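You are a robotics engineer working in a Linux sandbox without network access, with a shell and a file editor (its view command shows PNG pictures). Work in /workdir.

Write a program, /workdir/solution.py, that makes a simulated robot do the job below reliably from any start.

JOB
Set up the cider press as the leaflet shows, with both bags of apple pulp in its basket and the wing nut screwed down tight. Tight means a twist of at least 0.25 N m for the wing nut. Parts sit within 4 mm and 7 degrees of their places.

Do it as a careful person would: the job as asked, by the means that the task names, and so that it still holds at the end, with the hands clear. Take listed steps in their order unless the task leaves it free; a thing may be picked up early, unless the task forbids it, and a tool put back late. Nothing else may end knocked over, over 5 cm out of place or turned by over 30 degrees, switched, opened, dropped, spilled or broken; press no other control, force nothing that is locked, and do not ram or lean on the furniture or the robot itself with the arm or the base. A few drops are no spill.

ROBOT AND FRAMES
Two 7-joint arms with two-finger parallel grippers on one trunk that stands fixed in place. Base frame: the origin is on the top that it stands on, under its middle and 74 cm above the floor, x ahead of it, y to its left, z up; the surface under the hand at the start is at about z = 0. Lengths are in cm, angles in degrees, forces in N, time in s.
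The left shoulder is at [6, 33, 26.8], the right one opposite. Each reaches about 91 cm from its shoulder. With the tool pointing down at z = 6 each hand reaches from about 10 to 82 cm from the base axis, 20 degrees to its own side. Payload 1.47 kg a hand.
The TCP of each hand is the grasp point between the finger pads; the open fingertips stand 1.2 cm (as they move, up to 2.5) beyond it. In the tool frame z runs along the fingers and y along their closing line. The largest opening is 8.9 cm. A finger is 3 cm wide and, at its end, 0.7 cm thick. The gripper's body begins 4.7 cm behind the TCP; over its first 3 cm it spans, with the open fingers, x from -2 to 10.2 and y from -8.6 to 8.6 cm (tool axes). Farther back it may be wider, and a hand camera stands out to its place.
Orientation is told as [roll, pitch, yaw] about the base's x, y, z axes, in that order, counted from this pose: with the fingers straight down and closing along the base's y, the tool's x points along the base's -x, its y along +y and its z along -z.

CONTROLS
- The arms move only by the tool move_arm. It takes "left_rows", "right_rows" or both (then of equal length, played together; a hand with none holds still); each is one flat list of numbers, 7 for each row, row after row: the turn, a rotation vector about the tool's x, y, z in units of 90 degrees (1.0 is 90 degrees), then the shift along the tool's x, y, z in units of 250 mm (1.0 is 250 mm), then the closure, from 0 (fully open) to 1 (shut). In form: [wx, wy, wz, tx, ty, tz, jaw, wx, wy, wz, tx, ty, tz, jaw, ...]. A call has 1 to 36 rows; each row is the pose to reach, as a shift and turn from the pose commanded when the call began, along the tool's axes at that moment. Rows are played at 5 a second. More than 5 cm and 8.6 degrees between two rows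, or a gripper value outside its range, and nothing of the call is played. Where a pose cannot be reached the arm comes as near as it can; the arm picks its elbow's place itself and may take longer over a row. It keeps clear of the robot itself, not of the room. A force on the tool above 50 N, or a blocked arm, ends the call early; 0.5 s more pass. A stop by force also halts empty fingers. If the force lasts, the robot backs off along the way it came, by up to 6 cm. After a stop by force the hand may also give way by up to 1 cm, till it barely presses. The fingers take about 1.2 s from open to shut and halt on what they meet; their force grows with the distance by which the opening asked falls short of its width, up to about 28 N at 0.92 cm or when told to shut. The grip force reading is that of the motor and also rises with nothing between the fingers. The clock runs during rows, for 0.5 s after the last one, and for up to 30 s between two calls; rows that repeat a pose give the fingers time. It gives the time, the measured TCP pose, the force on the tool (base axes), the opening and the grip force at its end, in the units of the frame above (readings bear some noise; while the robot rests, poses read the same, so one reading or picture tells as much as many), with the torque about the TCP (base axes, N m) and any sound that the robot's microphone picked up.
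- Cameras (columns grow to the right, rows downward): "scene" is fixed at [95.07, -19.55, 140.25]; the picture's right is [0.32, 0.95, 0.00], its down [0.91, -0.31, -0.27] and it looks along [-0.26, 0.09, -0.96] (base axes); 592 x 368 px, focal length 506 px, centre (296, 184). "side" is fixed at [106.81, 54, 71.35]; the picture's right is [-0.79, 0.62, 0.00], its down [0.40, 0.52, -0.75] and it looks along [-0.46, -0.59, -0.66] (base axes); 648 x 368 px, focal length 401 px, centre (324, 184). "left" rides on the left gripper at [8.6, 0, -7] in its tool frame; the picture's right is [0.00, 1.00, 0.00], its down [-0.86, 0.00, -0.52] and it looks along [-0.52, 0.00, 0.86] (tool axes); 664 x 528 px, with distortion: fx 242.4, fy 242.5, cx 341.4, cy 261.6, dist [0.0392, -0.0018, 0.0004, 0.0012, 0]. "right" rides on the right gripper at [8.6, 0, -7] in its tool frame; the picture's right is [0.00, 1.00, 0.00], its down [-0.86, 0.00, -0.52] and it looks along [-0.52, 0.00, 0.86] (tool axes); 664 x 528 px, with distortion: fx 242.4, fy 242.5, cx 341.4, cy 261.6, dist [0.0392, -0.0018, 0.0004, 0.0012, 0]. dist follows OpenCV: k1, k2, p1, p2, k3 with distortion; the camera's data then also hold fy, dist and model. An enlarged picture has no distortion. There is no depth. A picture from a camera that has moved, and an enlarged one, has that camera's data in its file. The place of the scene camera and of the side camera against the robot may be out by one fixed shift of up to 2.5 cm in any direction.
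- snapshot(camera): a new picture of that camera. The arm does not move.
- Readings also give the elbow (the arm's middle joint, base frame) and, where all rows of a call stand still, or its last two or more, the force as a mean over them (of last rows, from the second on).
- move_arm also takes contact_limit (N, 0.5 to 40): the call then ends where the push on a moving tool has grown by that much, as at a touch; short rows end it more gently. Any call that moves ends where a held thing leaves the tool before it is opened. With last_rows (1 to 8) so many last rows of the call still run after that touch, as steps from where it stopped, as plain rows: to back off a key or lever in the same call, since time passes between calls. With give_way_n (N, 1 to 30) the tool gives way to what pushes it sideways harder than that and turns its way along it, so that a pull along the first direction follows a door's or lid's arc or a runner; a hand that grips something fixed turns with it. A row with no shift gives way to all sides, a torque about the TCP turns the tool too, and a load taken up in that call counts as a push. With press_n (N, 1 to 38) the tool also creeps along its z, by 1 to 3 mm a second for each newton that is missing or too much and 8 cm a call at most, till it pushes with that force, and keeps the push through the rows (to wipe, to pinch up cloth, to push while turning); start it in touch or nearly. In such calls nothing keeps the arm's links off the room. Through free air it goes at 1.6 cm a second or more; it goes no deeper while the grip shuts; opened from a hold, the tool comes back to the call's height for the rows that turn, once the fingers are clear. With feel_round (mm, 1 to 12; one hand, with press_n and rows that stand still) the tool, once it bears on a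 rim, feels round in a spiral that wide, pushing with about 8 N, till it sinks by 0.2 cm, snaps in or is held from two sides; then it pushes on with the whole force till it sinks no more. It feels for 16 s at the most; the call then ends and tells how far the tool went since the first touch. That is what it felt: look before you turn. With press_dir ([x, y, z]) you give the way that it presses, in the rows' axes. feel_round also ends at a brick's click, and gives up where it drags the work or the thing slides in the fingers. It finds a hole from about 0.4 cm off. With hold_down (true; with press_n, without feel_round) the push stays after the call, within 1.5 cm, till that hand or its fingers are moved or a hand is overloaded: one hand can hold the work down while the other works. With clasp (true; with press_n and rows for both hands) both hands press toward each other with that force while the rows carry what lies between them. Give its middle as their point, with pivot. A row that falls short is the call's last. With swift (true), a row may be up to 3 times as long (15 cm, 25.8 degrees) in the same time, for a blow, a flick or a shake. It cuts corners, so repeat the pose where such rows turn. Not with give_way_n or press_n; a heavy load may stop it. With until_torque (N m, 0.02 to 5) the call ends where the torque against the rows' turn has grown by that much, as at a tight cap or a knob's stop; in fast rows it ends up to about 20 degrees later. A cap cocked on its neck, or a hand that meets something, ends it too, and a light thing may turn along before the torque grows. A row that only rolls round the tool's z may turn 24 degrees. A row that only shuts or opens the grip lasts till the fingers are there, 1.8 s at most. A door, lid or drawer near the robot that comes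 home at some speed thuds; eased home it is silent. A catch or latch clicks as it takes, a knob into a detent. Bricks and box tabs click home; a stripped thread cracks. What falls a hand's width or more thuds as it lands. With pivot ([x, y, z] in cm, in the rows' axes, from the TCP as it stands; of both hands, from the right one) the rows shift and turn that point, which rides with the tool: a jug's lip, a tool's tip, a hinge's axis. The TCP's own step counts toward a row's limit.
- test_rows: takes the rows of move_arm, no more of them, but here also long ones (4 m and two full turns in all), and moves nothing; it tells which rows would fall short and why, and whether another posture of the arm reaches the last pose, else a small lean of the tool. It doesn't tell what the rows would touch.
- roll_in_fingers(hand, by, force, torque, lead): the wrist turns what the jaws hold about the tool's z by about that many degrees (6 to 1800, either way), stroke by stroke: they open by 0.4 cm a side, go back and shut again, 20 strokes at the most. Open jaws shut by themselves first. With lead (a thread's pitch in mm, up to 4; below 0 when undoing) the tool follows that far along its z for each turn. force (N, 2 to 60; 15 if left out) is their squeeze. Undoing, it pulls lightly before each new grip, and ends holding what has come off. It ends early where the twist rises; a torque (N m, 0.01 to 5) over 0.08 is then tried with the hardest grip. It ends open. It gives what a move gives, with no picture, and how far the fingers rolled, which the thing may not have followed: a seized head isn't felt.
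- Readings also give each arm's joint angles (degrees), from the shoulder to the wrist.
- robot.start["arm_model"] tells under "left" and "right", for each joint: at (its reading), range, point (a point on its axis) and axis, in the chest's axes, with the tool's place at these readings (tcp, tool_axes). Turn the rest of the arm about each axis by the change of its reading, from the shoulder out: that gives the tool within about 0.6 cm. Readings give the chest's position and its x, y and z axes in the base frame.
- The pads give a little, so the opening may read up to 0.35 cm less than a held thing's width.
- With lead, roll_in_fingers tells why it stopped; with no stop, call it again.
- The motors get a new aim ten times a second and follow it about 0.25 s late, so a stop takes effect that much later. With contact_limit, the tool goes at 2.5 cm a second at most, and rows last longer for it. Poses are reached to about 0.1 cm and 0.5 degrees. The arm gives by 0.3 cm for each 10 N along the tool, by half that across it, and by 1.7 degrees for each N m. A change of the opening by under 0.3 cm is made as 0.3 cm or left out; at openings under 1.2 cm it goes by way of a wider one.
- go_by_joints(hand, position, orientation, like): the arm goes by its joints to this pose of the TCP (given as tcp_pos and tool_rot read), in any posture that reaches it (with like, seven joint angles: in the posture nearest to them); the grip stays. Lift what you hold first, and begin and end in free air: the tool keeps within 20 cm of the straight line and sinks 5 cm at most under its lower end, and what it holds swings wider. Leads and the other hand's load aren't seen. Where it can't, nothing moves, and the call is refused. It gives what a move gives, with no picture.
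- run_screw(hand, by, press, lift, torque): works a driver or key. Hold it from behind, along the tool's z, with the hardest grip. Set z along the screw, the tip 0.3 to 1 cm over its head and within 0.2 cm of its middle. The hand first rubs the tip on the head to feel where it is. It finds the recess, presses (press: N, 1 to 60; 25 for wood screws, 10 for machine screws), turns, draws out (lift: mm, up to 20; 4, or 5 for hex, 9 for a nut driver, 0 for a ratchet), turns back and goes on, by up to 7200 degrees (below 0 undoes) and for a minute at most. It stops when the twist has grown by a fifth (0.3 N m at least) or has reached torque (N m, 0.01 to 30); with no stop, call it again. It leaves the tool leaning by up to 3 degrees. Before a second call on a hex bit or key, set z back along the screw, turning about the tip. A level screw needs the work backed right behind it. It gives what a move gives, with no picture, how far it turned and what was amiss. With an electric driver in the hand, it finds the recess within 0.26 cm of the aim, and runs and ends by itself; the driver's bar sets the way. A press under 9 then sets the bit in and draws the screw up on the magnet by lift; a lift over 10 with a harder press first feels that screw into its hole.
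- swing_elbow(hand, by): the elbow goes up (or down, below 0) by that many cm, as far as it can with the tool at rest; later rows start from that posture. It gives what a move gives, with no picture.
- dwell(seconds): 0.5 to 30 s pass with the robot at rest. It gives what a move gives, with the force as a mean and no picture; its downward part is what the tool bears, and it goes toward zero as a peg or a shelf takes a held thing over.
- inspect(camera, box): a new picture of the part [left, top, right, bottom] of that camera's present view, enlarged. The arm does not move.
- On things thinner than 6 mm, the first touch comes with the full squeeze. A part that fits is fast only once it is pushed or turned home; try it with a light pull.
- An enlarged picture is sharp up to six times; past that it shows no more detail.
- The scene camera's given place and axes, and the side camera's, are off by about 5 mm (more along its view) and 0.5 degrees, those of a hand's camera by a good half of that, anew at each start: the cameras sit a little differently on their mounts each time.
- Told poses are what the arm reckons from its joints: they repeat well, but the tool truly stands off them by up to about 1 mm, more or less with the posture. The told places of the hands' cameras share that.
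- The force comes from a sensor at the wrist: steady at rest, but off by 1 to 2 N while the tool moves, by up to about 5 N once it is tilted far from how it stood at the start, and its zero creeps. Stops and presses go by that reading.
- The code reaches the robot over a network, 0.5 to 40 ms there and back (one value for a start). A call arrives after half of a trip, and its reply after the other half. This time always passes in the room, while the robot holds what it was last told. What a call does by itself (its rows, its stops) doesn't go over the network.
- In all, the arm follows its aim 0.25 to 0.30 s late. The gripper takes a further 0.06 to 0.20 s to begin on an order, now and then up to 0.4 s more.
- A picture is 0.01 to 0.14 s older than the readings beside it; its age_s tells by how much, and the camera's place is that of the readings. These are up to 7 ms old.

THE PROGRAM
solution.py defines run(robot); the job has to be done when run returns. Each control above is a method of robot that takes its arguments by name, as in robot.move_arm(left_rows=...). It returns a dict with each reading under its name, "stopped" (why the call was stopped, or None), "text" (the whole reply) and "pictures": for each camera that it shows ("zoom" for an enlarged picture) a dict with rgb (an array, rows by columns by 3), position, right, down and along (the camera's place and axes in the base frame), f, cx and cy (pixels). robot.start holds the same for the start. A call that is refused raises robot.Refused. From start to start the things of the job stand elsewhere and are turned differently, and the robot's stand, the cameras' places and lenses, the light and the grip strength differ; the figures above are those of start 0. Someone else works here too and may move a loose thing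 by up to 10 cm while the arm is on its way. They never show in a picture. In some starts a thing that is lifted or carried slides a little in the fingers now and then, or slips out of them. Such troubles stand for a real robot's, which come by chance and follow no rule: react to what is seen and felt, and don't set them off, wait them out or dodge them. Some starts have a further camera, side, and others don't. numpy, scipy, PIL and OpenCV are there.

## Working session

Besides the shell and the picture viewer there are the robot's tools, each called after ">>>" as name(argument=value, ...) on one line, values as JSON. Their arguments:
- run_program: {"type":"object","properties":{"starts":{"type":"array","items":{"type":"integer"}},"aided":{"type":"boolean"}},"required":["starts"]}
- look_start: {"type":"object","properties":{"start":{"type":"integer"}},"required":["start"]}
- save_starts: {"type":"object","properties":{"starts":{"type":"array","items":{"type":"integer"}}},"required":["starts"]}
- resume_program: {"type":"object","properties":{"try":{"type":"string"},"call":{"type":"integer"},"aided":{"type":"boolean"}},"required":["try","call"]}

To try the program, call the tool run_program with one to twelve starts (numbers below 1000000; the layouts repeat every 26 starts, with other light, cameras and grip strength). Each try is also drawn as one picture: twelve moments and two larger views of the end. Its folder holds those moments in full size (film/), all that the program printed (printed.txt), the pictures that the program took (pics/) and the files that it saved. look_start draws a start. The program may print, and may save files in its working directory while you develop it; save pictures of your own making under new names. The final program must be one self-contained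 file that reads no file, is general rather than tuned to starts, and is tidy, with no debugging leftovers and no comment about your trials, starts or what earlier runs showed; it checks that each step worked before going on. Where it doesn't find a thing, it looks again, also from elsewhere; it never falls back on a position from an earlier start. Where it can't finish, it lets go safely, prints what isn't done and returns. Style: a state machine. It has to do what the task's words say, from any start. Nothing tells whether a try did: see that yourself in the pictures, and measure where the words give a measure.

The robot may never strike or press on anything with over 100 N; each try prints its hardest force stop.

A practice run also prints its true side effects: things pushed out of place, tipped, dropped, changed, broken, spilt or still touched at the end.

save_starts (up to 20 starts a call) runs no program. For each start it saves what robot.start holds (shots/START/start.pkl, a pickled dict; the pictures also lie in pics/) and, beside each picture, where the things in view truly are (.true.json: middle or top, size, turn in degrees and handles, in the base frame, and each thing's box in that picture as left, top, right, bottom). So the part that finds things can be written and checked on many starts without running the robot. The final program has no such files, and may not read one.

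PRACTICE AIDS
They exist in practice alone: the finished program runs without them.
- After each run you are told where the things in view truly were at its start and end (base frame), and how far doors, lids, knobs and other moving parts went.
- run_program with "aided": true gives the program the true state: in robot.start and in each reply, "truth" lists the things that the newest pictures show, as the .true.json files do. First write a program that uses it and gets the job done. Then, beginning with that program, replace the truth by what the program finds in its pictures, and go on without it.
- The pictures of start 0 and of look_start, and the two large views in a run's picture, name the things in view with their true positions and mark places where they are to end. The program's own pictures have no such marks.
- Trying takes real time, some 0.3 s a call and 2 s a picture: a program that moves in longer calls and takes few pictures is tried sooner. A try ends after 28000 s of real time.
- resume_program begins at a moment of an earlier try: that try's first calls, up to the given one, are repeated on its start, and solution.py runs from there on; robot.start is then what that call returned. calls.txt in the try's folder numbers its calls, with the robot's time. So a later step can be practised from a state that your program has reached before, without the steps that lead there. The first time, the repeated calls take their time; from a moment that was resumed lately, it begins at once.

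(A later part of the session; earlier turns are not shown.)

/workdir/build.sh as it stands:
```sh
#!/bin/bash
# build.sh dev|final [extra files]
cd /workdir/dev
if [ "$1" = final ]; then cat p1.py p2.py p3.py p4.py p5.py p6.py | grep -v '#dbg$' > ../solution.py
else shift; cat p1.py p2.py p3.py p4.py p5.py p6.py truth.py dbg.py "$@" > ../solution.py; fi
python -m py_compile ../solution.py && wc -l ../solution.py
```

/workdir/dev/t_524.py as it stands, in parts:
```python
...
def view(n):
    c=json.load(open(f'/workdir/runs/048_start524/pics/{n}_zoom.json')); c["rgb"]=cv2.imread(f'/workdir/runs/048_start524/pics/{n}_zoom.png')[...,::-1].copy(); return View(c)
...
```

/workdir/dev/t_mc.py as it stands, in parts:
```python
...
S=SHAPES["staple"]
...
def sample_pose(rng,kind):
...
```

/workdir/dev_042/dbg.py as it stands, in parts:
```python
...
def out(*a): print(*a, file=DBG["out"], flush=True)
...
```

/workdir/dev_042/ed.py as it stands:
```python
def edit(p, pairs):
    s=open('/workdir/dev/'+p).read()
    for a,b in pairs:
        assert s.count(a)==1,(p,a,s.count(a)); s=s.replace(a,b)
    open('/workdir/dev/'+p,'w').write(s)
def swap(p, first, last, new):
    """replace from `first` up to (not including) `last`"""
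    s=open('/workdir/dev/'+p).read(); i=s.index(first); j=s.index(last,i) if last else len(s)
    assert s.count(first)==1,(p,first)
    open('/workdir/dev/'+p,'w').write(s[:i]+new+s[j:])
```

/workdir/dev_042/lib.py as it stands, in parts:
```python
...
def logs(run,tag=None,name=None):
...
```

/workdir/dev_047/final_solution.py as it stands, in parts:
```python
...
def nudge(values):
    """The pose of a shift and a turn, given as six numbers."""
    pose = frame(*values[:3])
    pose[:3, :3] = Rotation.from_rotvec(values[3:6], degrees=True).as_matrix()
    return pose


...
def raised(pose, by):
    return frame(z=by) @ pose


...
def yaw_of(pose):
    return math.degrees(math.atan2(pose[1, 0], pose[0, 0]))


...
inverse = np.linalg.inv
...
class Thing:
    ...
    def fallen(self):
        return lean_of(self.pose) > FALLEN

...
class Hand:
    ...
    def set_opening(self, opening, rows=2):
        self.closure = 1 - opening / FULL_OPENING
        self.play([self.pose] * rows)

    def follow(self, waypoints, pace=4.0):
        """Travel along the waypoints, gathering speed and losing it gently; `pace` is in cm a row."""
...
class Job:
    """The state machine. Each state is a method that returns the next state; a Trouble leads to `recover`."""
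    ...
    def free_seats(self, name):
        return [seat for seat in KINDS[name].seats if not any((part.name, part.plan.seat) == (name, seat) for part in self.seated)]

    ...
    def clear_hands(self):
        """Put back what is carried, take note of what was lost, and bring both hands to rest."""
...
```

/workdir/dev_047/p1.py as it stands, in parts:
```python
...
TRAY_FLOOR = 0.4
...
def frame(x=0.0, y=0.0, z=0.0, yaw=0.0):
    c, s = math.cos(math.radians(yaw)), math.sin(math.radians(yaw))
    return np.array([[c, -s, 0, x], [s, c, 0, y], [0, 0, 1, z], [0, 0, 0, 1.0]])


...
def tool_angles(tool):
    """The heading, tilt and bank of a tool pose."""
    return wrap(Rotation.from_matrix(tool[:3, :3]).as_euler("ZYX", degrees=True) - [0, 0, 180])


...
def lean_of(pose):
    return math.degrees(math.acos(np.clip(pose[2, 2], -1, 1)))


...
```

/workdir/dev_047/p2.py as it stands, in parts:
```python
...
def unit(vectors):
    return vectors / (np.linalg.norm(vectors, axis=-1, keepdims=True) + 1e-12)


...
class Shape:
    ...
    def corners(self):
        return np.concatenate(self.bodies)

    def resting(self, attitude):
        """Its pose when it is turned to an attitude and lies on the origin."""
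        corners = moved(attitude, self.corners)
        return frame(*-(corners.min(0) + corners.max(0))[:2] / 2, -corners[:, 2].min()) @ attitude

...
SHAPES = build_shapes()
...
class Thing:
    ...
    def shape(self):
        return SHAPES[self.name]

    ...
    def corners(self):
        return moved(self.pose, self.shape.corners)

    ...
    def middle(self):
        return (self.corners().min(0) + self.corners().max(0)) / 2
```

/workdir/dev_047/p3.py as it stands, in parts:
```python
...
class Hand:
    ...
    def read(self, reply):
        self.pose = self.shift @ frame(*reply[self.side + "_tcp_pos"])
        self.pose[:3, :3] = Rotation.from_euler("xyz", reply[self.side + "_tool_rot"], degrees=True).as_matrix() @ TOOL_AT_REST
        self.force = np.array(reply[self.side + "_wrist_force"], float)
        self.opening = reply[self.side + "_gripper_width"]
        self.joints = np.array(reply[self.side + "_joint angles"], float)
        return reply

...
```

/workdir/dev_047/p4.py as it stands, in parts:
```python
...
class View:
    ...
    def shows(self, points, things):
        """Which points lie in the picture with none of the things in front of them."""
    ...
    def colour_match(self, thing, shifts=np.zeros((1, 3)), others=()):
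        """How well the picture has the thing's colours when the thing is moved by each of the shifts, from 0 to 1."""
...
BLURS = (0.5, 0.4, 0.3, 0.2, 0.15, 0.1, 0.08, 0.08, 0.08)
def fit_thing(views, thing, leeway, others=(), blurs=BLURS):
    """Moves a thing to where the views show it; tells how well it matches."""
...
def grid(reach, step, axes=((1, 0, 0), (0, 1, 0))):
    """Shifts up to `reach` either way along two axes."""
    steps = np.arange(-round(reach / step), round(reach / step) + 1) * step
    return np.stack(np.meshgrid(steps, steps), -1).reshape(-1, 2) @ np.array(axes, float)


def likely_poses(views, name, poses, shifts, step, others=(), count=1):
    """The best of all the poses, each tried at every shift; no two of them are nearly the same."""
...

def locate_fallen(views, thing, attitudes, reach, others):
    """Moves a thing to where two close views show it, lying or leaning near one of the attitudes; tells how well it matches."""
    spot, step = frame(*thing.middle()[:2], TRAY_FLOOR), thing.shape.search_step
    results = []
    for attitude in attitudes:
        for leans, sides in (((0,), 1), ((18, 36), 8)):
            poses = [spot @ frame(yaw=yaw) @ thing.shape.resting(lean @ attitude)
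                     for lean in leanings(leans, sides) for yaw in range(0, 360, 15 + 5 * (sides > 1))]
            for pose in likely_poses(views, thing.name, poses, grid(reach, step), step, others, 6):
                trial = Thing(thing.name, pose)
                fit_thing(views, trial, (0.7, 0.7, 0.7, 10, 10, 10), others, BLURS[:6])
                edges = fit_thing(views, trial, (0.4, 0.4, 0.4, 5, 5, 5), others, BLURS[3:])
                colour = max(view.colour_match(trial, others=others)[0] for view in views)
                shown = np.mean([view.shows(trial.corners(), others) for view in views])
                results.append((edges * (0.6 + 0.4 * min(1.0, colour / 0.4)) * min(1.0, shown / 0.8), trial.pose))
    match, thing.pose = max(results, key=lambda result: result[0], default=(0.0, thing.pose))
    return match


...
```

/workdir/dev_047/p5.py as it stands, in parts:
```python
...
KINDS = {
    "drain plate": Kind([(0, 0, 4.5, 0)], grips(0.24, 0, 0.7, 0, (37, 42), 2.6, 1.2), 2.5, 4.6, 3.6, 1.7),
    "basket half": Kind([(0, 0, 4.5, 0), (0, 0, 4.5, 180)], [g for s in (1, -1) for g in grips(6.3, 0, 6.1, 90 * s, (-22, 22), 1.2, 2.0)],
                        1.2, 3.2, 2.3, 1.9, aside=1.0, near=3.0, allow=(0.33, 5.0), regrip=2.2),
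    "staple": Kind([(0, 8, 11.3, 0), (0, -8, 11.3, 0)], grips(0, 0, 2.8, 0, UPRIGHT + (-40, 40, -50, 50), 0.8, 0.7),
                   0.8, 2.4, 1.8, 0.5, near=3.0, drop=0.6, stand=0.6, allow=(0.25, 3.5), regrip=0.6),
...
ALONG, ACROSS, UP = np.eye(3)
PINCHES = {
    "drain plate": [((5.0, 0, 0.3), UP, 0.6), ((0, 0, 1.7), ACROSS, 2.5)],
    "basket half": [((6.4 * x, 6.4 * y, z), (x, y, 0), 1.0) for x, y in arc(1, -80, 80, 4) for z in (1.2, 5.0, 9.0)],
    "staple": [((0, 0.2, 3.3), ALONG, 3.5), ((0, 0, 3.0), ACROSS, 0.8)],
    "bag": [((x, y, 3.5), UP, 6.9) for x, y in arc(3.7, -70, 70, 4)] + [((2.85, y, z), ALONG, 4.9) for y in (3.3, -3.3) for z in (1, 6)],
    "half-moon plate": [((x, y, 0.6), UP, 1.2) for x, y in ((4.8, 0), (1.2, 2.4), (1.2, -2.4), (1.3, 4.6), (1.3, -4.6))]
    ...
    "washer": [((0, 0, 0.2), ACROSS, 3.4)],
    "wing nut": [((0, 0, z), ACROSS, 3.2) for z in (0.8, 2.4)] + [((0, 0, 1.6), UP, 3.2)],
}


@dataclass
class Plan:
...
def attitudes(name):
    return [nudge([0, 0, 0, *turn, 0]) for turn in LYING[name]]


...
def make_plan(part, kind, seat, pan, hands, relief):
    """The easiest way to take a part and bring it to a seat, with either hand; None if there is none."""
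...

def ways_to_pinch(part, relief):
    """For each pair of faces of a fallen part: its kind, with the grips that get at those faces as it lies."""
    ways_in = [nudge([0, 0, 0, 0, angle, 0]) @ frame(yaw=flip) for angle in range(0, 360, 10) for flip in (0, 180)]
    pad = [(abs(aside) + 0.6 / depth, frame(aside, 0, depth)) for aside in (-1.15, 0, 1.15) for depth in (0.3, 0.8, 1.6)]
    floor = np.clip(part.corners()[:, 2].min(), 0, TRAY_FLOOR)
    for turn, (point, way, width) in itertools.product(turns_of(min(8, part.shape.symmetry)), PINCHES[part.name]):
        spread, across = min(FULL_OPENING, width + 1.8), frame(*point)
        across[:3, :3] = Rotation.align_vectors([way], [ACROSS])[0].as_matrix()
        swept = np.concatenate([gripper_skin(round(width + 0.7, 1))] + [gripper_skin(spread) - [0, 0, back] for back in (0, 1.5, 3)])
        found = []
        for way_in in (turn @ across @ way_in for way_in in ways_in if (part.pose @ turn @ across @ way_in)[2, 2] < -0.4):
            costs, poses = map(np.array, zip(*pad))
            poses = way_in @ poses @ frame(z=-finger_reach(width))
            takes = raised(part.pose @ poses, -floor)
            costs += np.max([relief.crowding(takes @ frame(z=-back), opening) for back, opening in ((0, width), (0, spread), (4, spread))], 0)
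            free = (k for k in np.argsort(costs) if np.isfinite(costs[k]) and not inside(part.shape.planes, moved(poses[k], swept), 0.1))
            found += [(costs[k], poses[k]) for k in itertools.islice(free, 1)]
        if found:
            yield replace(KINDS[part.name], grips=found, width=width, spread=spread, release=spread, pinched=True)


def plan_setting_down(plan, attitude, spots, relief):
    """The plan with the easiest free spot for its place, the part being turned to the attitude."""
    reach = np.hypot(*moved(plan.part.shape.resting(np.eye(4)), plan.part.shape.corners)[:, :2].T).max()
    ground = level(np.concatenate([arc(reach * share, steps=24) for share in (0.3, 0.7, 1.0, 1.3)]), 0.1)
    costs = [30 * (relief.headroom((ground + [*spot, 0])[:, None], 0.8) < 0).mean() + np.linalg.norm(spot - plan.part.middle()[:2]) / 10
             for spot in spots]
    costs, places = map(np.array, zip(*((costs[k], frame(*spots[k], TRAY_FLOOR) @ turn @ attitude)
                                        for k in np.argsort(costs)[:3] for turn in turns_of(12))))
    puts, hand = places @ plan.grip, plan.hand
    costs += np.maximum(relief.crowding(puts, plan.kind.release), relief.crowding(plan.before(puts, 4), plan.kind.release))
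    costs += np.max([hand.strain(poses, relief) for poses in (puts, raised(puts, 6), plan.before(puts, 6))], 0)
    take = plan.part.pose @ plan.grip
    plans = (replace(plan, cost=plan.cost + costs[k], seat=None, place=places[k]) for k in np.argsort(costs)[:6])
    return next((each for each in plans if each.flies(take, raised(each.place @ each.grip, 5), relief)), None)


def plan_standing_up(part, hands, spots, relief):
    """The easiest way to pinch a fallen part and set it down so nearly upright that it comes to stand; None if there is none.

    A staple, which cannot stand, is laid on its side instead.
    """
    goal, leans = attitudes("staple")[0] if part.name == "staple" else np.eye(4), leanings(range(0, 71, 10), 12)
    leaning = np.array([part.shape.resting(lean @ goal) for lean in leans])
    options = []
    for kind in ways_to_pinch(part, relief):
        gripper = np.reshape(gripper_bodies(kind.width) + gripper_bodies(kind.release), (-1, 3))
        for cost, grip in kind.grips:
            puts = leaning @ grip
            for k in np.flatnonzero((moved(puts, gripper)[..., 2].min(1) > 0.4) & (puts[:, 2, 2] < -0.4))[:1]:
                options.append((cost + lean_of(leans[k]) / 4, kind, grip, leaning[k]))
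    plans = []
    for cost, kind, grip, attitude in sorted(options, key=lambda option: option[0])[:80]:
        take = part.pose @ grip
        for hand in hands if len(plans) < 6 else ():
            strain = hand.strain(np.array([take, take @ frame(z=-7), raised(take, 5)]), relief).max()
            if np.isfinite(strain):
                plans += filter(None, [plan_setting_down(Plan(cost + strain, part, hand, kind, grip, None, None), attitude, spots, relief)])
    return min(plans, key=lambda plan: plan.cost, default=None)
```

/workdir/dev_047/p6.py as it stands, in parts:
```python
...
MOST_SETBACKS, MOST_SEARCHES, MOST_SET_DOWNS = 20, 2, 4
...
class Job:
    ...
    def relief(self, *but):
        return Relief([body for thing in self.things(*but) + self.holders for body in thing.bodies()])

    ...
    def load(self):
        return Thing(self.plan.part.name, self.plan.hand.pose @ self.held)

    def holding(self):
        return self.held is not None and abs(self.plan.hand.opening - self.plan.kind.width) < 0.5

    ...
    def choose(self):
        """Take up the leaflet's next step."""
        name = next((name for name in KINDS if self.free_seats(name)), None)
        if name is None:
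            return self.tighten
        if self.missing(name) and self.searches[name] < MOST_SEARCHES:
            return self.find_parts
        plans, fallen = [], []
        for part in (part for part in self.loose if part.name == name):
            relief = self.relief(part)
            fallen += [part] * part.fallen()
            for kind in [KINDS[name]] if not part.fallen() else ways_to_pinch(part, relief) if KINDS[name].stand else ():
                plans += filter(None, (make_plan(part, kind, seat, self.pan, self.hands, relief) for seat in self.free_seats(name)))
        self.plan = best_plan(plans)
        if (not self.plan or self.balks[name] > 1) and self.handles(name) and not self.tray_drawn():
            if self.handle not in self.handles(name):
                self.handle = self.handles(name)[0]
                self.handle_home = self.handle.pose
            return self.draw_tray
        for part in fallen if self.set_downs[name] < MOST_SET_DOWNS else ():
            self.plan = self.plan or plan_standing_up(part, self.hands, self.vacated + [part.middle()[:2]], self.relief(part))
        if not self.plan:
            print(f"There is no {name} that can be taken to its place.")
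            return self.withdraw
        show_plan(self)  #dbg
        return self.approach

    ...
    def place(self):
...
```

```bash
cd /workdir && python - <<'E'
exec(open('dev/ed.py').read())
edit('p5.py',[('''    "staple": [((0, 0.2, 3.3), ALONG, 3.5), ((0, 0, 3.0), ACROSS, 0.8)],
''','''    "staple": [((0, 0.2, 3.3), ALONG, 3.5), ((0, 0, 3.0), ACROSS, 0.8), ((0, 0, 2.07), UP, 4.15)]
              + [((x, 0, z), ALONG, width) for x, width in ((0, 2.8), (1.15, 0.5)) for z in (0.5, 1.3)],
'''),
('''    puts, hand = places @ plan.grip, plan.hand
''','''    puts, hand = places @ plan.grip, plan.hand
    if plan.part.name == "staple":  # with its head toward the robot, either hand can take it from there
        costs += 6 * (1 + (unit(places[:, :2, 2]) * unit(places[:, :2, 3])).sum(1))
''')])
edit('p6.py',[('abs(self.plan.hand.opening - self.plan.kind.width) < 0.5','abs(self.plan.hand.opening - self.plan.kind.width) < min(0.5, 0.8 * self.plan.kind.width)')])
E
grep -n -A3 "^def unit\|^def leanings" dev/p*.py
cat > dev/t_mc3.py <<'E'
exec(open('/workdir/dev/t_mc.py').read().split('def one')[0])
def seats(t):
    kinds=list(ways_to_pinch(t,R)); return [min(filter(None,[make_plan(t,k,seat,pan,hands,R) for k in kinds]),key=lambda p:p.cost,default=None) for seat in KINDS["staple"].seats]
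def one(a):
    kind,k=a; P=np.load('/workdir/dev/p524.npy') if k<0 else sample_pose(np.random.default_rng(k),kind); t=Thing("staple",P); t0=time.time()
    direct=[p and p.kind.width for p in seats(t)]; up=plan_standing_up(t,hands,vac+[t.middle()[:2]],R); dt=time.time()-t0
    if not up: return kind,k,direct,"NONE",None
    d=up.place[:2,2]; f=Thing("staple",frame(*up.place[:2,3],TRAY_FLOOR,math.degrees(math.atan2(d[1],d[0]))+90)@S.resting(attitudes("staple")[0]))
    return kind,k,direct,up.kind.width,[bool(p) for p in seats(f)],"cost %.0f"%up.cost,"take",tool_angles(P@up.grip).round(0),"put",tool_angles(up.place@up.grip).round(0),"lean %.0f xz %.1f"%(lean_of(up.place),up.place[2,0]),up.place[:2,3].round(0),"%.0fs"%dt
if __name__=="__main__":
    cv2.setNumThreads(1)
    with mp.Pool(2) as p: out=p.map(one,[("headdown",-1)]+[(kind,k) for kind,n in (("headdown",22),("legsdown",6),("flat",14)) for k in range(n)],1)
    for o in out: print(*o)
E
time OMP_NUM_THREADS=1 OPENBLAS_NUM_THREADS=1 timeout 570 python dev/t_mc3.py
```

```text
dev/p2.py:5:def unit(vectors):
dev/p2.py-6-    return vectors / (np.linalg.norm(vectors, axis=-1, keepdims=True) + 1e-12)
dev/p2.py-7-
dev/p2.py-8-
--
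dev/p2.py:37:def leanings(angles, sides):
dev/p2.py-38-    """Turns about level axes, by each of the angles toward so many sides."""
dev/p2.py-39-    return [nudge([0, 0, 0, *axis, 0]) for angle in angles for axis in arc(angle, steps=sides)[:-1 if angle else 1]]
dev/p2.py-40-
headdown -1 [None, None] 0.5 [True, True] cost 8 take [-58.  39.   0.] put [150.   0.   0.] lean 100 xz 0.0 [ 53. -20.] 8s
headdown 0 [None, None] 2.8 [True, True] cost 9 take [-83. -24.   0.] put [-30.  30.   0.] lean 110 xz 0.0 [ 53. -20.] 12s
headdown 1 [None, None] 3.5 [True, True] cost 9 take [81.  8.  0.] put [120. -60.   0.] lean 80 xz -0.0 [ 52. -21.] 9s
headdown 2 [None, None] 0.5 [True, True] cost 10 take [ 33. -26.   0.] put [150. -50.   0.] lean 100 xz 0.0 [ 53. -20.] 8s
headdown 3 [None, None] 0.5 [True, True] cost 10 take [-100.  -14.   -0.] put [-30.  20.   0.] lean 100 xz 0.0 [ 53. -20.] 11s
headdown 4 [None, None] 3.5 [True, True] cost 8 take [110.  10.   0.] put [150. -40.   0.] lean 80 xz -0.0 [ 53. -20.] 10s
headdown 5 [None, None] 3.5 [True, True] cost 8 take [105.  12.   0.] put [150. -50.   0.] lean 80 xz -0.0 [ 53. -20.] 12s
headdown 6 [None, None] 2.8 [True, True] cost 12 take [ 91. -18.   0.] put [-30.  30.   0.] lean 100 xz 0.0 [ 53. -20.] 10s
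headdown 7 [None, None] 0.5 [True, True] cost 9 take [72.  6.  0.] put [150. -30.   0.] lean 100 xz 0.0 [ 53. -20.] 9s
headdown 8 [None, None] 2.8 [True, True] cost 8 take [85.  0.  0.] put [150. -40.   0.] lean 110 xz 0.0 [ 53. -20.] 9s
headdown 9 [None, None] 0.5 [True, True] cost 17 take [-70.  50.   0.] put [150.  10.   0.] lean 100 xz 0.0 [ 53. -20.] 7s
headdown 10 [None, None] 3.5 [True, True] cost 8 take [101.  12.   0.] put [150. -40.   0.] lean 80 xz -0.0 [ 53. -20.] 10s
headdown 11 [None, None] 0.5 [True, True] cost 17 take [ 81. -40.   0.] put [-30.   0.   0.] lean 100 xz 0.0 [ 53. -20.] 7s
headdown 12 [None, None] 3.5 [True, True] cost 9 take [112.   8.   0.] put [120. -60.   0.] lean 80 xz -0.0 [ 52. -21.] 10s
headdown 13 [None, None] 3.5 [True, True] cost 9 take [-84. -20.  -0.] put [-30.   0.   0.] lean 110 xz 0.0 [ 53. -20.] 11s
headdown 14 [None, None] 3.5 [True, True] cost 7 take [95.  8.  0.] put [150. -50.   0.] lean 80 xz -0.0 [ 53. -20.] 7s
headdown 15 [None, None] 0.5 [True, True] cost 8 take [71. -6.  0.] put [120. -60.   0.] lean 100 xz 0.0 [ 52. -21.] 9s
headdown 16 [None, None] 3.5 [True, True] cost 13 take [ 97. -16.   0.] put [-30.   0.   0.] lean 120 xz 0.0 [ 53. -20.] 10s
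headdown 17 [None, None] 3.5 [True, True] cost 10 take [62.  4.  0.] put [120. -60.   0.] lean 80 xz -0.0 [ 52. -21.] 9s
headdown 18 [None, None] 0.5 [True, True] cost 9 take [-114.  -20.    0.] put [-30.  30.   0.] lean 110 xz 0.0 [ 53. -20.] 12s
headdown 19 [None, None] 2.8 [True, True] cost 8 take [79.  6.  0.] put [150. -40.   0.] lean 110 xz 0.0 [ 53. -20.] 10s
headdown 20 [None, None] 2.8 [True, True] cost 9 take [-78. -20.   0.] put [-30.  30.   0.] lean 110 xz 0.0 [ 53. -20.] 10s
headdown 21 [None, None] 0.5 [True, True] cost 9 take [-44.  38.   0.] put [150.   0.   0.] lean 100 xz 0.0 [ 53. -20.] 7s
legsdown 0 [2.8, 2.8] 0.5 [True, True] cost 8 take [-53. -16.   0.] put [146.  39.  -6.] lean 99 xz -0.1 [ 53. -20.] 9s
legsdown 1 [3.5, 3.5] 0.5 [True, True] cost 9 take [81. 14.  0.] put [-22. -58. -10.] lean 99 xz 0.1 [ 53. -20.] 7s
legsdown 2 [None, 0.8] 0.5 [True, True] cost 13 take [33. -4.  0.] put [  4. -56.  32.] lean 100 xz -0.3 [ 53. -18.] 7s
legsdown 3 [2.8, 2.8] 2.8 [True, True] cost 8 take [80. 16.  0.] put [-30. -40.   0.] lean 100 xz 0.0 [ 53. -20.] 10s
legsdown 4 [2.8, 2.8] 2.8 [True, True] cost 8 take [110.  14.   0.] put [-30. -40.   0.] lean 100 xz 0.0 [ 53. -20.] 10s
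legsdown 5 [3.5, 3.5] 0.5 [True, True] cost 8 take [105.  14.   0.] put [-25. -48.  -8.] lean 99 xz 0.1 [ 53. -20.] 11s
flat 0 [None, None] 4.15 [True, True] cost 15 take [-51.   0.   0.] put [-120.   20.   -0.] lean 90 xz -0.3 [ 53. -20.] 5s
flat 1 [None, None] 4.15 [True, True] cost 11 take [119.   0.  -0.] put [-120.  -20.   -0.] lean 90 xz 0.3 [ 53. -20.] 5s
flat 2 [None, None] 2.8 [True, True] cost 6 take [158.   0.   0.] put [  0. -10.   0.] lean 100 xz 0.0 [ 67. -10.] 7s
flat 3 [None, None] 4.15 [True, True] cost 10 take [105.   0.   0.] put [-120.   20.   -0.] lean 90 xz -0.3 [ 53. -20.] 5s
flat 4 [None, None] NONE None
flat 5 [None, None] 4.15 [True, True] cost 10 take [-56.   0.   0.] put [-120.   20.   -0.] lean 90 xz -0.3 [ 53. -20.] 5s
flat 6 [None, None] 2.8 [True, True] cost 12 take [134.   0.   0.] put [  0. -10.   0.] lean 100 xz 0.0 [ 68. -13.] 5s
flat 7 [None, None] NONE None
flat 8 [None, None] 2.8 [True, True] cost 7 take [-112.    0.   -0.] put [-30. -10.   0.] lean 100 xz 0.0 [ 53. -20.] 6s
flat 9 [None, 3.5] 3.5 [True, True] cost 8 take [ 92. -10.   0.] put [-30.  -1.   5.] lean 81 xz -0.1 [ 53. -20.] 6s
flat 10 [None, None] NONE None
flat 11 [None, None] 3.5 [True, True] cost 18 take [115. -10.   0.] put [-30.  -1.   5.] lean 81 xz -0.1 [ 53. -20.] 5s
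flat 12 [None, None] 2.8 [True, True] cost 7 take [10.  0.  0.] put [-30. -10.   0.] lean 100 xz 0.0 [ 53. -20.] 5s
flat 13 [None, None] 3.5 [True, True] cost 8 take [-49.   0.   0.] put [-30.  10.   0.] lean 80 xz -0.0 [ 53. -20.] 5s
real	4m26.164s
user	8m31.998s
sys	0m6.767s
```

```bash
cd /workdir && python - <<'E'
exec(open('dev/ed.py').read())
edit('p5.py',[('''    "staple": [((0, 0.2, 3.3), ALONG, 3.5), ((0, 0, 3.0), ACROSS, 0.8), ((0, 0, 2.07), UP, 4.15)]
              + [((x, 0, z), ALONG, width) for x, width in ((0, 2.8), (1.15, 0.5)) for z in (0.5, 1.3)],
''','''    "staple": [((0, 0.2, 3.3), ALONG, 3.5), ((0, 0, 3.0), ACROSS, 0.8)],
'''),
('''((0, 0, 1.6), UP, 3.2)],
}
''','''((0, 0, 1.6), UP, 3.2)],
}
# Weaker pinches, only to get a part out of a cramped spot.
SPARE_PINCHES = {"staple": [((0, 0, 2.07), UP, 4.15)] + [((x, 0, z), ALONG, width) for x, width in ((0, 2.8), (1.15, 0.5)) for z in (0.5, 1.3)]}
'''),
('def ways_to_pinch(part, relief):','def ways_to_pinch(part, relief, pinches=PINCHES):'),
('PINCHES[part.name]):\n        spread','pinches.get(part.name, ())):\n        spread'),
('def plan_standing_up(part, hands, spots, relief):','def plan_standing_up(part, hands, spots, relief, pinches):'),
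('    for kind in ways_to_pinch(part, relief):\n        gripper','    for kind in ways_to_pinch(part, relief, pinches):\n        gripper'),
])
edit('p6.py',[('''        for part in fallen if self.set_downs[name] < MOST_SET_DOWNS else ():
            self.plan = self.plan or plan_standing_up(part, self.hands, self.vacated + [part.middle()[:2]], self.relief(part))
''','''        for pinches, part in itertools.product((PINCHES, SPARE_PINCHES), fallen if self.set_downs[name] < MOST_SET_DOWNS else ()):
            self.plan = self.plan or plan_standing_up(part, self.hands, self.vacated + [part.middle()[:2]], self.relief(part), pinches)
''')])
E
sed -i 's/up=plan_standing_up(t,hands,vac+\[t.middle()\[:2\]\],R);/up=plan_standing_up(t,hands,vac+[t.middle()[:2]],R,PINCHES) or plan_standing_up(t,hands,vac+[t.middle()[:2]],R,SPARE_PINCHES);/; s/(("headdown",22),("legsdown",6),("flat",14))/(("headdown",12),("legsdown",3),("flat",8))/' dev/t_mc3.py
OMP_NUM_THREADS=1 OPENBLAS_NUM_THREADS=1 timeout 500 python dev/t_mc3.py; for r in 040_start107 040_start108 041_start130 041_start133 041_start134; do echo == $r; grep -A22 "SABOTAGE staple" runs/$r/dbg.txt | grep -E "examine|PLAN|plan|SETBACK" | cut -c1-200 | head -6; done; cat dev/dbg.py
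```

```text
headdown -1 [None, None] 0.5 [True, True] cost 8 take [-58.  39.   0.] put [150.   0.   0.] lean 100 xz 0.0 [ 53. -20.] 4s
headdown 0 [None, None] 3.5 [True, True] cost 18 take [97.  4.  0.] put [150. -40.   0.] lean 120 xz 0.0 [ 53. -20.] 2s
headdown 1 [None, None] 3.5 [True, True] cost 9 take [81.  8.  0.] put [120. -60.   0.] lean 80 xz -0.0 [ 52. -21.] 3s
headdown 2 [None, None] 0.5 [True, True] cost 10 take [ 33. -26.   0.] put [150. -50.   0.] lean 100 xz 0.0 [ 53. -20.] 3s
headdown 3 [None, None] 3.5 [True, True] cost 11 take [-100.  -24.   -0.] put [-30.   0.   0.] lean 110 xz 0.0 [ 53. -20.] 3s
headdown 4 [None, None] 3.5 [True, True] cost 8 take [110.  10.   0.] put [150. -40.   0.] lean 80 xz -0.0 [ 53. -20.] 3s
headdown 5 [None, None] 3.5 [True, True] cost 8 take [105.  12.   0.] put [150. -50.   0.] lean 80 xz -0.0 [ 53. -20.] 3s
headdown 6 [None, None] 3.5 [True, True] cost 14 take [-89.   8.   0.] put [120. -60.   0.] lean 80 xz -0.0 [ 52. -21.] 4s
headdown 7 [None, None] 3.5 [True, True] cost 10 take [72.  6.  0.] put [150. -50.   0.] lean 80 xz -0.0 [ 53. -20.] 3s
headdown 8 [None, None] 3.5 [True, True] cost 11 take [85. 10.  0.] put [120. -60.   0.] lean 80 xz -0.0 [ 52. -21.] 3s
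headdown 9 [None, None] 3.5 [True, True] cost 22 take [-70.   0.   0.] put [150.   0.   0.] lean 140 xz 0.0 [ 52. -20.] 2s
headdown 10 [None, None] 3.5 [True, True] cost 8 take [101.  12.   0.] put [150. -40.   0.] lean 80 xz -0.0 [ 53. -20.] 3s
headdown 11 [None, None] 3.5 [True, True] cost 28 take [-99.   0.   0.] put [150.   0.   0.] lean 140 xz 0.0 [ 52. -20.] 2s
legsdown 0 [None, None] 3.5 [True, True] cost 18 take [-53. -56.   0.] put [150.  -0.   0.] lean 100 xz 0.0 [ 53. -20.] 1s
legsdown 1 [3.5, 3.5] 3.5 [True, True] cost 12 take [-99. -34.   0.] put [146.  12. -10.] lean 73 xz -0.2 [ 53. -20.] 3s
legsdown 2 [None, 0.8] 0.8 [True, True] cost 17 take [109.  14. -46.] put [ 38.  -6. -50.] lean 56 xz -0.3 [ 53. -20.] 4s
flat 0 [None, None] 4.15 [True, True] cost 15 take [-51.   0.   0.] put [-120.   20.   -0.] lean 90 xz -0.3 [ 53. -20.] 3s
flat 1 [None, None] 3.5 [True, True] cost 19 take [29. -0.  0.] put [150.  -9.  -5.] lean 81 xz -0.1 [ 53. -20.] 1s
flat 2 [None, None] 3.5 [True, True] cost 8 take [158.   0.   0.] put [-30.   9.   5.] lean 81 xz -0.1 [ 66. -11.] 3s
flat 3 [None, None] 4.15 [True, True] cost 10 take [105.   0.   0.] put [-120.   20.   -0.] lean 90 xz -0.3 [ 53. -20.] 3s
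flat 4 [None, None] NONE None
flat 5 [None, None] 4.15 [True, True] cost 10 take [-56.   0.   0.] put [-120.   20.   -0.] lean 90 xz -0.3 [ 53. -20.] 3s
flat 6 [None, None] 3.5 [True, True] cost 19 take [134.   0.   0.] put [-30.   9.   5.] lean 81 xz -0.1 [ 53. -20.] 1s
flat 7 [None, None] NONE None
== 040_start107
      SETBACK grasp the staple has slipped out
    examine staple          m 0.16 | moved  4.28 -3.76  0.08 y -1.3 t 1.8 | err -2.27 -0.05 -0.12 y -1.9 tilt 0/2
    examine staple          m 0.69 | moved -4.10 -0.22  0.09 y 87.6 t18.7 | err -11.44 35.42  0.29 y 77.7 tilt 180/19
    examine staple          m 0.14 | moved  1.60  0.11  2.15 y-12.2 t77.2 | err -14.41 35.24  0.48 y-56.5 tilt 180/13
== 040_start108
      SETBACK grasp the staple has slipped out
    examine staple          m 0.25 | moved  3.49  2.59  0.52 y 19.8 t34.8 | err -2.90 -0.41  0.32 y 20.9 tilt 0/35
    examine staple          m 0.34 | moved  4.20 -1.27 -0.20 y 83.6 t 7.8 | err -5.64 24.73 -0.20 y -3.7 tilt 0/8
    examine staple          m 0.31 | moved  2.33 -0.79 -0.22 y 75.9 t 1.2 | err -6.17 24.30 -0.22 y -5.0 tilt 0/1
    examine staple          m 0.25 | moved  1.62  0.41  1.29 y 88.5 t55.9 | err -3.79 19.08  0.59 y  6.2 tilt 0/38
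    examine staple          m 0.21 | moved  0.75  0.27  0.42 y 86.0 t53.2 | err -0.90 19.05  0.44 y  4.2 tilt 0/37
== 041_start130
      SETBACK grasp the staple has slipped out
    examine staple          m 0.39 | moved  2.06 -4.83  0.30 y 40.8 t17.5 | err  0.70 -0.30  0.69 y  2.3 tilt 143/17
    examine staple          m 0.21 | moved -1.49 -1.30  3.60 y-85.4 t145.9 | err -1.88 -29.08  0.75 y-38.1 tilt 143/34
    examine staple          m 0.20 | moved -1.93 -0.41  3.49 y-84.3 t145.7 | err -1.19 -29.64  0.86 y-39.0 tilt 143/34
    examine staple          m 0.20 | moved  1.91  0.49  3.68 y-84.3 t145.5 | err -1.24 -29.59  0.67 y-39.0 tilt 143/34
    examine staple          m 0.20 | moved -1.69 -0.04 -0.62 y 72.2 t51.3 | err -4.77 -26.67  0.53 y-45.6 tilt 143/39
== 041_start133
      SETBACK grasp the staple has slipped out
    examine staple          m 0.86 | moved  0.16 -0.62  0.32 y -1.3 t85.5 | err -1.96 -0.26  2.02 y-80.8 tilt 90/86
   PLAN staple right cost 3.5 at [ 66.98 -42.26   0.6 ] take [1.04 0.   0.  ] put [-2.91  0.    0.  ] (0, 8, 11.3, 0) w 0.8 side 1.0
== 041_start134
      SETBACK grasp the staple has slipped out
    examine staple          m 0.41 | moved -0.05 -0.30  3.87 y  0.0 t167.1 | err -0.11 -7.36  3.87 y  0.4  tilt 0/167
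    examine staple          m 0.80 | moved -0.32 -0.50  0.40 y  0.1 t 1.7 | err -0.07 -1.97  1.97 y -1.3 tilt 90/89
   PLAN staple right cost 7.1 at [ 73.35 -20.68   0.27] take [ -7.25 -38.8   -0.15] put [-90.46  50.     0.  ] (0, -8, 11.3, 0) w 3.5 side 1.0
      SETBACK grasp the staple has slipped out
    examine staple          m 0.81 | moved -0.87  3.03  0.35 y 80.8 t90.5 | err -1.00 -1.76  2.05 y-27.4 tilt 90/90


# ---- dev only: logging against the practice aid
import pickle, time
np.set_printoptions(suppress=True, precision=2, linewidth=200)
DBG = dict(truth=[], log=[], time=0, job=None, calls=0, out=open("dbg.txt", "w"))
def out(*a): print(*a, file=DBG["out"], flush=True)
class Spy:
    def __init__(self, robot): self._r = robot; self.start = robot.start; self.Refused = robot.Refused
    def __getattr__(self, name):
        f = getattr(self._r, name)
        def call(**k):
            r = f(**k); DBG["time"] = r.get("time_s", DBG["time"]); DBG["calls"] += 1
            if name == "inspect":
                if DBG.get("last") != "inspect": DBG["truth"] = []
                DBG["truth"] = list({(t["name"], tuple(t["centre"])): t for t in DBG["truth"] + r.get("truth", [])}.values())
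            DBG["last"] = name
            if r.get("stopped") and ("contact_limit" not in k or "left the tool" in r["stopped"]) and name != "roll_in_fingers": out("      !", name, r["stopped"][:90])
            for key in r:
                if "sound" in key and r[key]: out("      sound", r[key])
            return r
        return call
def say(*a): out("     ", *a)
def trace(job, state):
    DBG["job"] = job
    out("[%.0f s, call %d, cpu %.0f] %s" % (DBG["time"], DBG["calls"], time.process_time(), state.__name__))
def show_plan(job):
    p = job.plan; take = p.part.pose @ p.grip
    out("   PLAN", p.part.name, p.hand.side, "cost %.1f" % p.cost, "at", p.part.pose[:3, 3], "take", tool_angles(take), "put", tool_angles((job.pan.pose if p.seat else np.eye(4)) @ p.place @ p.grip), p.seat or (p.place[:3, 3], lean_of(p.place)), "w", p.kind.width, "side", np.sign(p.grip[1, 3]))
def rel(a, b, sym):
    d = inverse(a) @ b
    return "%5.2f %5.2f %5.2f y%5.1f t%4.1f" % (*d[:3, 3], 0 if sym == ANY_TURN else wrap(yaw_of(d) * sym) / sym, lean_of(d))
def true_of(name, pose):
    c = [t for t in true_things(DBG["truth"]) if t.name == name]
    return min(c, key=lambda t: np.linalg.norm(t.corners().mean(0) - Thing(name, pose).corners().mean(0))) if c else None
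def true_off(name, place):
    job = DBG["job"]; t, pan = true_of(name, place), true_of("pan", job.pan.pose)
    return "" if not (t and pan) else "TRUE " + rel(pan.pose @ inverse(job.pan.pose) @ place, t.pose, t.shape.symmetry)[:-6] + " tilt %d" % t.tilt
def peek(tag, hand):
    job = DBG["job"]
    if job.plan.part.name == "bag":
        DBG["last"] = None; hand.look(job.pan.corners(), 1.0); out("    %-7s bag" % tag, true_off("bag", job.pan.pose @ job.plan.place), "side", np.sign(job.plan.grip[1, 3]))
def sabotage(job): pass
def final(job):
    hand = job.plan.hand; job.fly(hand, hand.viewpoint(job.pan.pose[:3, 3], job.relief())); nut = job.seated[-1]; job.seated.remove(nut)
    note("final", job.both_views(hand, nut), nut, 0, job.things()); job.seated.append(nut)
def note(tag, views, thing, match, others=(), before=None):
    name = thing.name.replace(" with holder", "").replace(" rim", ""); sym = ANY_TURN if name == "washer" else thing.shape.symmetry
    line = "    %-7s %-15s m %.2f" % (tag, thing.name[:15], match)
    if before is not None: line += " | moved " + rel(before, thing.pose, sym)
    t = true_of(name, thing.pose)
    if t:
        line += " | err " + rel(t.pose, thing.pose, sym)[:-6] + " tilt %d/%.0f" % (t.tilt, lean_of(thing.pose))
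        if tag in ("verify", "half"): line += " | " + true_off(name, before)
    out(line)
    if tag != "half":
        DBG["log"].append(dict(tag=tag, time=DBG["time"], name=thing.name, after=thing.pose, before=before, match=match, others=[(o.name, o.pose) for o in others], truth=DBG["truth"],
            views=[dict(cam={**v.picture, "rgb": cv2.imencode(".jpg", v.picture["rgb"], [1, 95])[1]}, pose=v.pose, screens=v.screens) for v in views]))
_init = View.__init__
def _keep(self, picture, *a): _init(self, picture, *a); self.picture = picture
View.__init__ = _keep
_run = run
def run(robot):
    try: _run(Spy(robot))
    finally: pickle.dump(DBG["log"], open("log.pkl", "wb"))
```

```bash
cd /workdir && cat > dev/t_fall.py <<'E'
exec(open('/workdir/dev/t_524.py').read().split('if __name__')[0])
import multiprocessing as mp
cases=[]
for run in ("040_start107","040_start108","041_start130","041_start133","041_start134"):
    for e in logs(run,("examine",),"staple"):
        t=e["true"]
        if t is not None and np.linalg.norm((t.middle()-Thing("staple",e["before"]).middle())[:2])<8: cases.append((run,e["views"],e["before"],e["others"],t.tilt,t.middle()))
rng=np.random.default_rng(1)
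for k in range(8):
    V=[view(229),view(232)]; common=rng.normal(0,.12,3)
    for v,d in zip(V,([-0.02,0.275],[0.055,0.19])): v.pose=frame(*(np.array([-d[0],-d[1],0])+common+rng.normal(0,.04,3)))@v.pose
    cases.append(("524/%d"%k,V,frame(61.5+rng.uniform(-.5,.5),-15.3+rng.uniform(-.5,.5),.4,4),others,139,np.array([61.67,-18.03,2.02])))
def one(i):
    run,V,before,oth,tilt,mid=cases[i]; t=Thing("staple",before); t0=time.time(); m=locate_fallen(V,t,[np.eye(4)]+attitudes("staple"),7.0,oth)
    return "%-13s m %.2f lean %3.0f true %3.0f"%(run,m,lean_of(t.pose),tilt),(t.middle()-mid).round(1),"%.0fs"%(time.time()-t0)
if __name__=="__main__":
    cv2.setNumThreads(1); print(SHAPES["staple"].search_step)
    with mp.Pool(2) as p:
        for o in p.map(one,range(len(cases)),1): print(*o)
E
OMP_NUM_THREADS=1 OPENBLAS_NUM_THREADS=1 timeout 570 python dev/t_fall.py; sed -n 135,145p dev/p4.py
```

```text
0.35
040_start107  m 0.32 lean 144 true   0 [-13.6   3.7   0.4] 7s
040_start107  m 0.68 lean 180 true 180 [-0.  -0.1 -0.1] 8s
040_start107  m 0.72 lean 180 true 180 [-0.1 -0.1 -0.2] 8s
040_start107  m 0.70 lean 179 true 180 [-0.1 -0.1 -0.1] 8s
040_start107  m 0.68 lean 180 true 180 [-0.  -0.1 -0.1] 8s
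040_start107  m 0.72 lean 180 true 180 [-0.1 -0.1  0. ] 9s
040_start107  m 0.73 lean 180 true 180 [-0.  -0.1 -0.1] 8s
040_start107  m 0.72 lean 180 true 180 [-0.  -0.1  0.1] 8s
040_start108  m 0.34 lean 175 true   0 [-13.2  -4.7  -0.2] 8s
041_start130  m 0.78 lean 146 true 143 [-0.2  0.1 -0.1] 8s
041_start130  m 0.48 lean   4 true 143 [ 0.   0.2 -0.4] 10s
041_start130  m 0.50 lean  19 true   0 [-0.   0.5 -0. ] 8s
041_start130  m 0.58 lean  20 true   0 [-0.   0.5  0. ] 8s
041_start133  m 0.86 lean  86 true  90 [-0.   0.1  0.2] 10s
041_start133  m 0.87 lean  85 true  90 [0.  0.1 0.2] 9s
041_start134  m 0.44 lean  92 true   0 [ 7.4 -5.  -2.3] 9s
041_start134  m 0.80 lean  87 true  90 [-0.1  0.1  0. ] 12s
041_start134  m 0.81 lean  94 true  90 [-0.1  0.  -0.1] 10s
524/0         m 0.52 lean   6 true 139 [-0.   0.2  0.2] 9s
524/1         m 0.81 lean 139 true 139 [ 0.  -0.1  0.1] 9s
524/2         m 0.43 lean  91 true 139 [-0.1  0.6 -1.2] 9s
524/3         m 0.82 lean 139 true 139 [0.2 0.  0. ] 9s
524/4         m 0.82 lean 138 true 139 [-0.   0.   0.2] 9s
524/5         m 0.54 lean   7 true 139 [-0.2  0.1  0.3] 9s
524/6         m 0.76 lean 140 true 139 [ 0.   0.1 -0.1] 9s
524/7         m 0.72 lean 140 true 139 [-0.2 -0.  -0.1] 9s
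        picks = np.searchsorted(np.cumsum(weights), (np.arange(90) + 0.5) / 90 * weights.sum())
        across = self.across(thing.pose, points[picks], directions[picks])[2]
        bins = np.round(np.arctan2(across[:, 1], across[:, 0]) / (math.pi / 8)).astype(int) % 8
        shrink = 1.5 ** max(0, round(math.log(step * self.scale(thing.pose[:3, 3]) / 3, 1.5)))
        maps = self.edge_maps(shrink)
        local = moved(inverse(self.pose) @ thing.pose, points[picks]) + (shifts @ self.pose[:3, :3])[:, None]
        cells = np.clip((self.pixels(local) + 0.5) / shrink, 0, np.array(maps.shape[:0:-1]) - 1).astype(int)
        return maps[bins, cells[..., 1], cells[..., 0]].mean(1)


def fit(arrange, leeway, blurs, others=()):
```

```bash
cd /workdir && python - <<'E'
exec(open('dev/ed.py').read())
edit('p4.py',[('''def locate_fallen(views, thing, attitudes, reach, others):
    """Moves a thing to where two close views show it, lying or leaning near one of the attitudes; tells how well it matches."""
    spot, step = frame(*thing.middle()[:2], TRAY_FLOOR), thing.shape.search_step
    results = []
    for attitude in attitudes:
        for leans, sides in (((0,), 1), ((18, 36), 8)):
            poses = [spot @ frame(yaw=yaw) @ thing.shape.resting(lean @ attitude)
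                     for lean in leanings(leans, sides) for yaw in range(0, 360, 15 + 5 * (sides > 1))]
            for pose in likely_poses(views, thing.name, poses, grid(reach, step), step, others, 6):
                trial = Thing(thing.name, pose)
                fit_thing(views, trial, (0.7, 0.7, 0.7, 10, 10, 10), others, BLURS[:6])
                edges = fit_thing(views, trial, (0.4, 0.4, 0.4, 5, 5, 5), others, BLURS[3:])
                colour = max(view.colour_match(trial, others=others)[0] for view in views)
                shown = np.mean([view.shows(trial.corners(), others) for view in views])
                results.append((edges * (0.6 + 0.4 * min(1.0, colour / 0.4)) * min(1.0, shown / 0.8), trial.pose))
    match, thing.pose = max(results, key=lambda result: result[0], default=(0.0, thing.pose))
    return match
''','''def fallen_fits(views, thing, turns, reach, step, others):
    """The likeliest poses of a thing that rests within `reach` of where it is, turned by one of the turns, as (match, pose)."""
    poses = [frame(*thing.middle()[:2], TRAY_FLOOR) @ thing.shape.resting(turn) for turn in turns]
    for pose in likely_poses(views, thing.name, poses, grid(reach, step), step, others, 6):
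        trial = Thing(thing.name, pose)
        fit_thing(views, trial, (0.7, 0.7, 0.7, 10, 10, 10), others, BLURS[:6])
        edges = fit_thing(views, trial, (0.4, 0.4, 0.4, 5, 5, 5), others, BLURS[3:])
        colour = max(view.colour_match(trial, others=others)[0] for view in views)
        shown = np.mean([view.shows(trial.corners(), others) for view in views])
        yield edges * (0.6 + 0.4 * min(1.0, colour / 0.4)) * min(1.0, shown / 0.8), trial.pose


def locate_fallen(views, thing, attitudes, reach, others):
    """Moves a thing to where two close views show it, lying or leaning near one of the attitudes; tells how well it matches.

    A doubtful match is followed by a finer search around it.
    """
    step, results = thing.shape.search_step, [(0.0, thing.pose)]
    coarse = reach, step, (((0,), 1, 15), ((18, 36), 8, 20))
    fine = 4 * step, 0.6 * step, (((15, 28), 8, 12), ((42,), 12, 12))
    for reach, step, groups in (coarse, fine):
        for attitude, (leans, sides, spacing) in itertools.product(attitudes, groups):
            turns = [frame(yaw=yaw) @ lean @ attitude for lean in leanings(leans, sides) for yaw in range(0, 360, spacing)]
            results += fallen_fits(views, thing, turns, reach, step, others)
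        match, thing.pose = max(results, key=lambda result: result[0])
        if not 0.3 < match < 0.65:
            break
    return match
''')])
E
OMP_NUM_THREADS=1 OPENBLAS_NUM_THREADS=1 timeout 570 python dev/t_fall.py
```

```text
0.35
040_start107  m 0.35 lean  13 true   0 [-14.2   3.6  -0.7] 26s
040_start107  m 0.68 lean 180 true 180 [-0.  -0.1 -0.1] 8s
040_start107  m 0.72 lean 180 true 180 [-0.1 -0.1 -0.2] 8s
040_start107  m 0.70 lean 179 true 180 [-0.1 -0.1 -0.1] 8s
040_start107  m 0.68 lean 180 true 180 [-0.  -0.1 -0.1] 8s
040_start107  m 0.72 lean 180 true 180 [-0.1 -0.1  0. ] 8s
040_start107  m 0.73 lean 180 true 180 [-0.  -0.1 -0.1] 8s
040_start107  m 0.72 lean 180 true 180 [-0.  -0.1  0.1] 8s
040_start108  m 0.34 lean 176 true   0 [-13.9  -4.6   0.2] 27s
041_start130  m 0.78 lean 146 true 143 [-0.2  0.1 -0.1] 8s
041_start130  m 0.66 lean 146 true 143 [-0.2  0.2 -0. ] 31s
041_start130  m 0.50 lean  19 true   0 [-0.   0.5 -0. ] 30s
041_start130  m 0.58 lean  20 true   0 [-0.   0.5  0. ] 30s
041_start133  m 0.86 lean  86 true  90 [-0.   0.1  0.2] 10s
041_start133  m 0.87 lean  85 true  90 [0.  0.1 0.2] 9s
041_start134  m 0.46 lean  17 true   0 [ 7.4 -5.3  0. ] 27s
041_start134  m 0.79 lean  89 true  90 [-0.1  0.1 -0. ] 13s
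041_start134  m 0.81 lean  90 true  90 [-0.1  0.  -0. ] 10s
524/0         m 0.82 lean 139 true 139 [-0.   0.1  0.1] 9s
524/1         m 0.81 lean 139 true 139 [ 0.  -0.1  0.1] 9s
524/2         m 0.82 lean 138 true 139 [ 0.1  0.1 -0.3] 9s
524/3         m 0.81 lean 139 true 139 [ 0.2  0.  -0. ] 29s
524/4         m 0.82 lean 139 true 139 [-0.   0.   0.2] 9s
524/5         m 0.83 lean 139 true 139 [-0.2  0.1  0. ] 9s
524/6         m 0.76 lean 139 true 139 [ 0.   0.1 -0.2] 31s
524/7         m 0.72 lean 140 true 139 [-0.2 -0.  -0.1] 10s
```

```bash
cd /workdir && cat > dev/xs2.py <<'E'

# ---- dev only: drop each staple once, stop after the staples
RNG=[]
def sabotage(job):
    plan,hand=job.plan,job.plan.hand
    if not RNG: RNG.append(np.random.default_rng(int(job.robot.start["pictures"]["scene"]["rgb"].sum())))
    if plan.part.name!="staple" or not plan.seat or plan.part.fallen() or job.sabotaged==len(job.seated): return
    rng=RNG[0]; angle,up,side=rng.uniform(-18,18),rng.uniform(0,3),rng.choice([-1,1])*rng.uniform(0.3,0.9); job.sabotaged=len(job.seated)
    c=frame(*job.load().middle(),yaw_of(plan.part.pose)); goal=frame(*(plan.part.pose[:2,1]*side),up)@c@nudge([0,0,0,angle,0,0])@inverse(c)@hand.pose
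    hand.follow([raised(hand.pose,max(0,goal[2,3]-hand.pose[2,3])),goal],2)
    hand.set_opening(4,3); hand.set_opening(0,1)
    out("   SABOTAGE %.0f %.1f %.1f"%(angle,up,side))
Job.sabotaged=-1
_choose=Job.choose
def choose(self):
    if not self.free_seats("staple"):
        self.clear_hands(); raise SystemExit("fixture: staples are in")
    return _choose(self)
Job.choose=choose
_report=Job.report
def report(self):
    _report(self); raise SystemExit("fixture: gave up")
Job.report=report
E
./build.sh final && python dev/names.py; ./build.sh dev xs2.py
```

```text
2017 ../solution.py
undefined: []
unused: []
longest line 154
2154 ../solution.py
```

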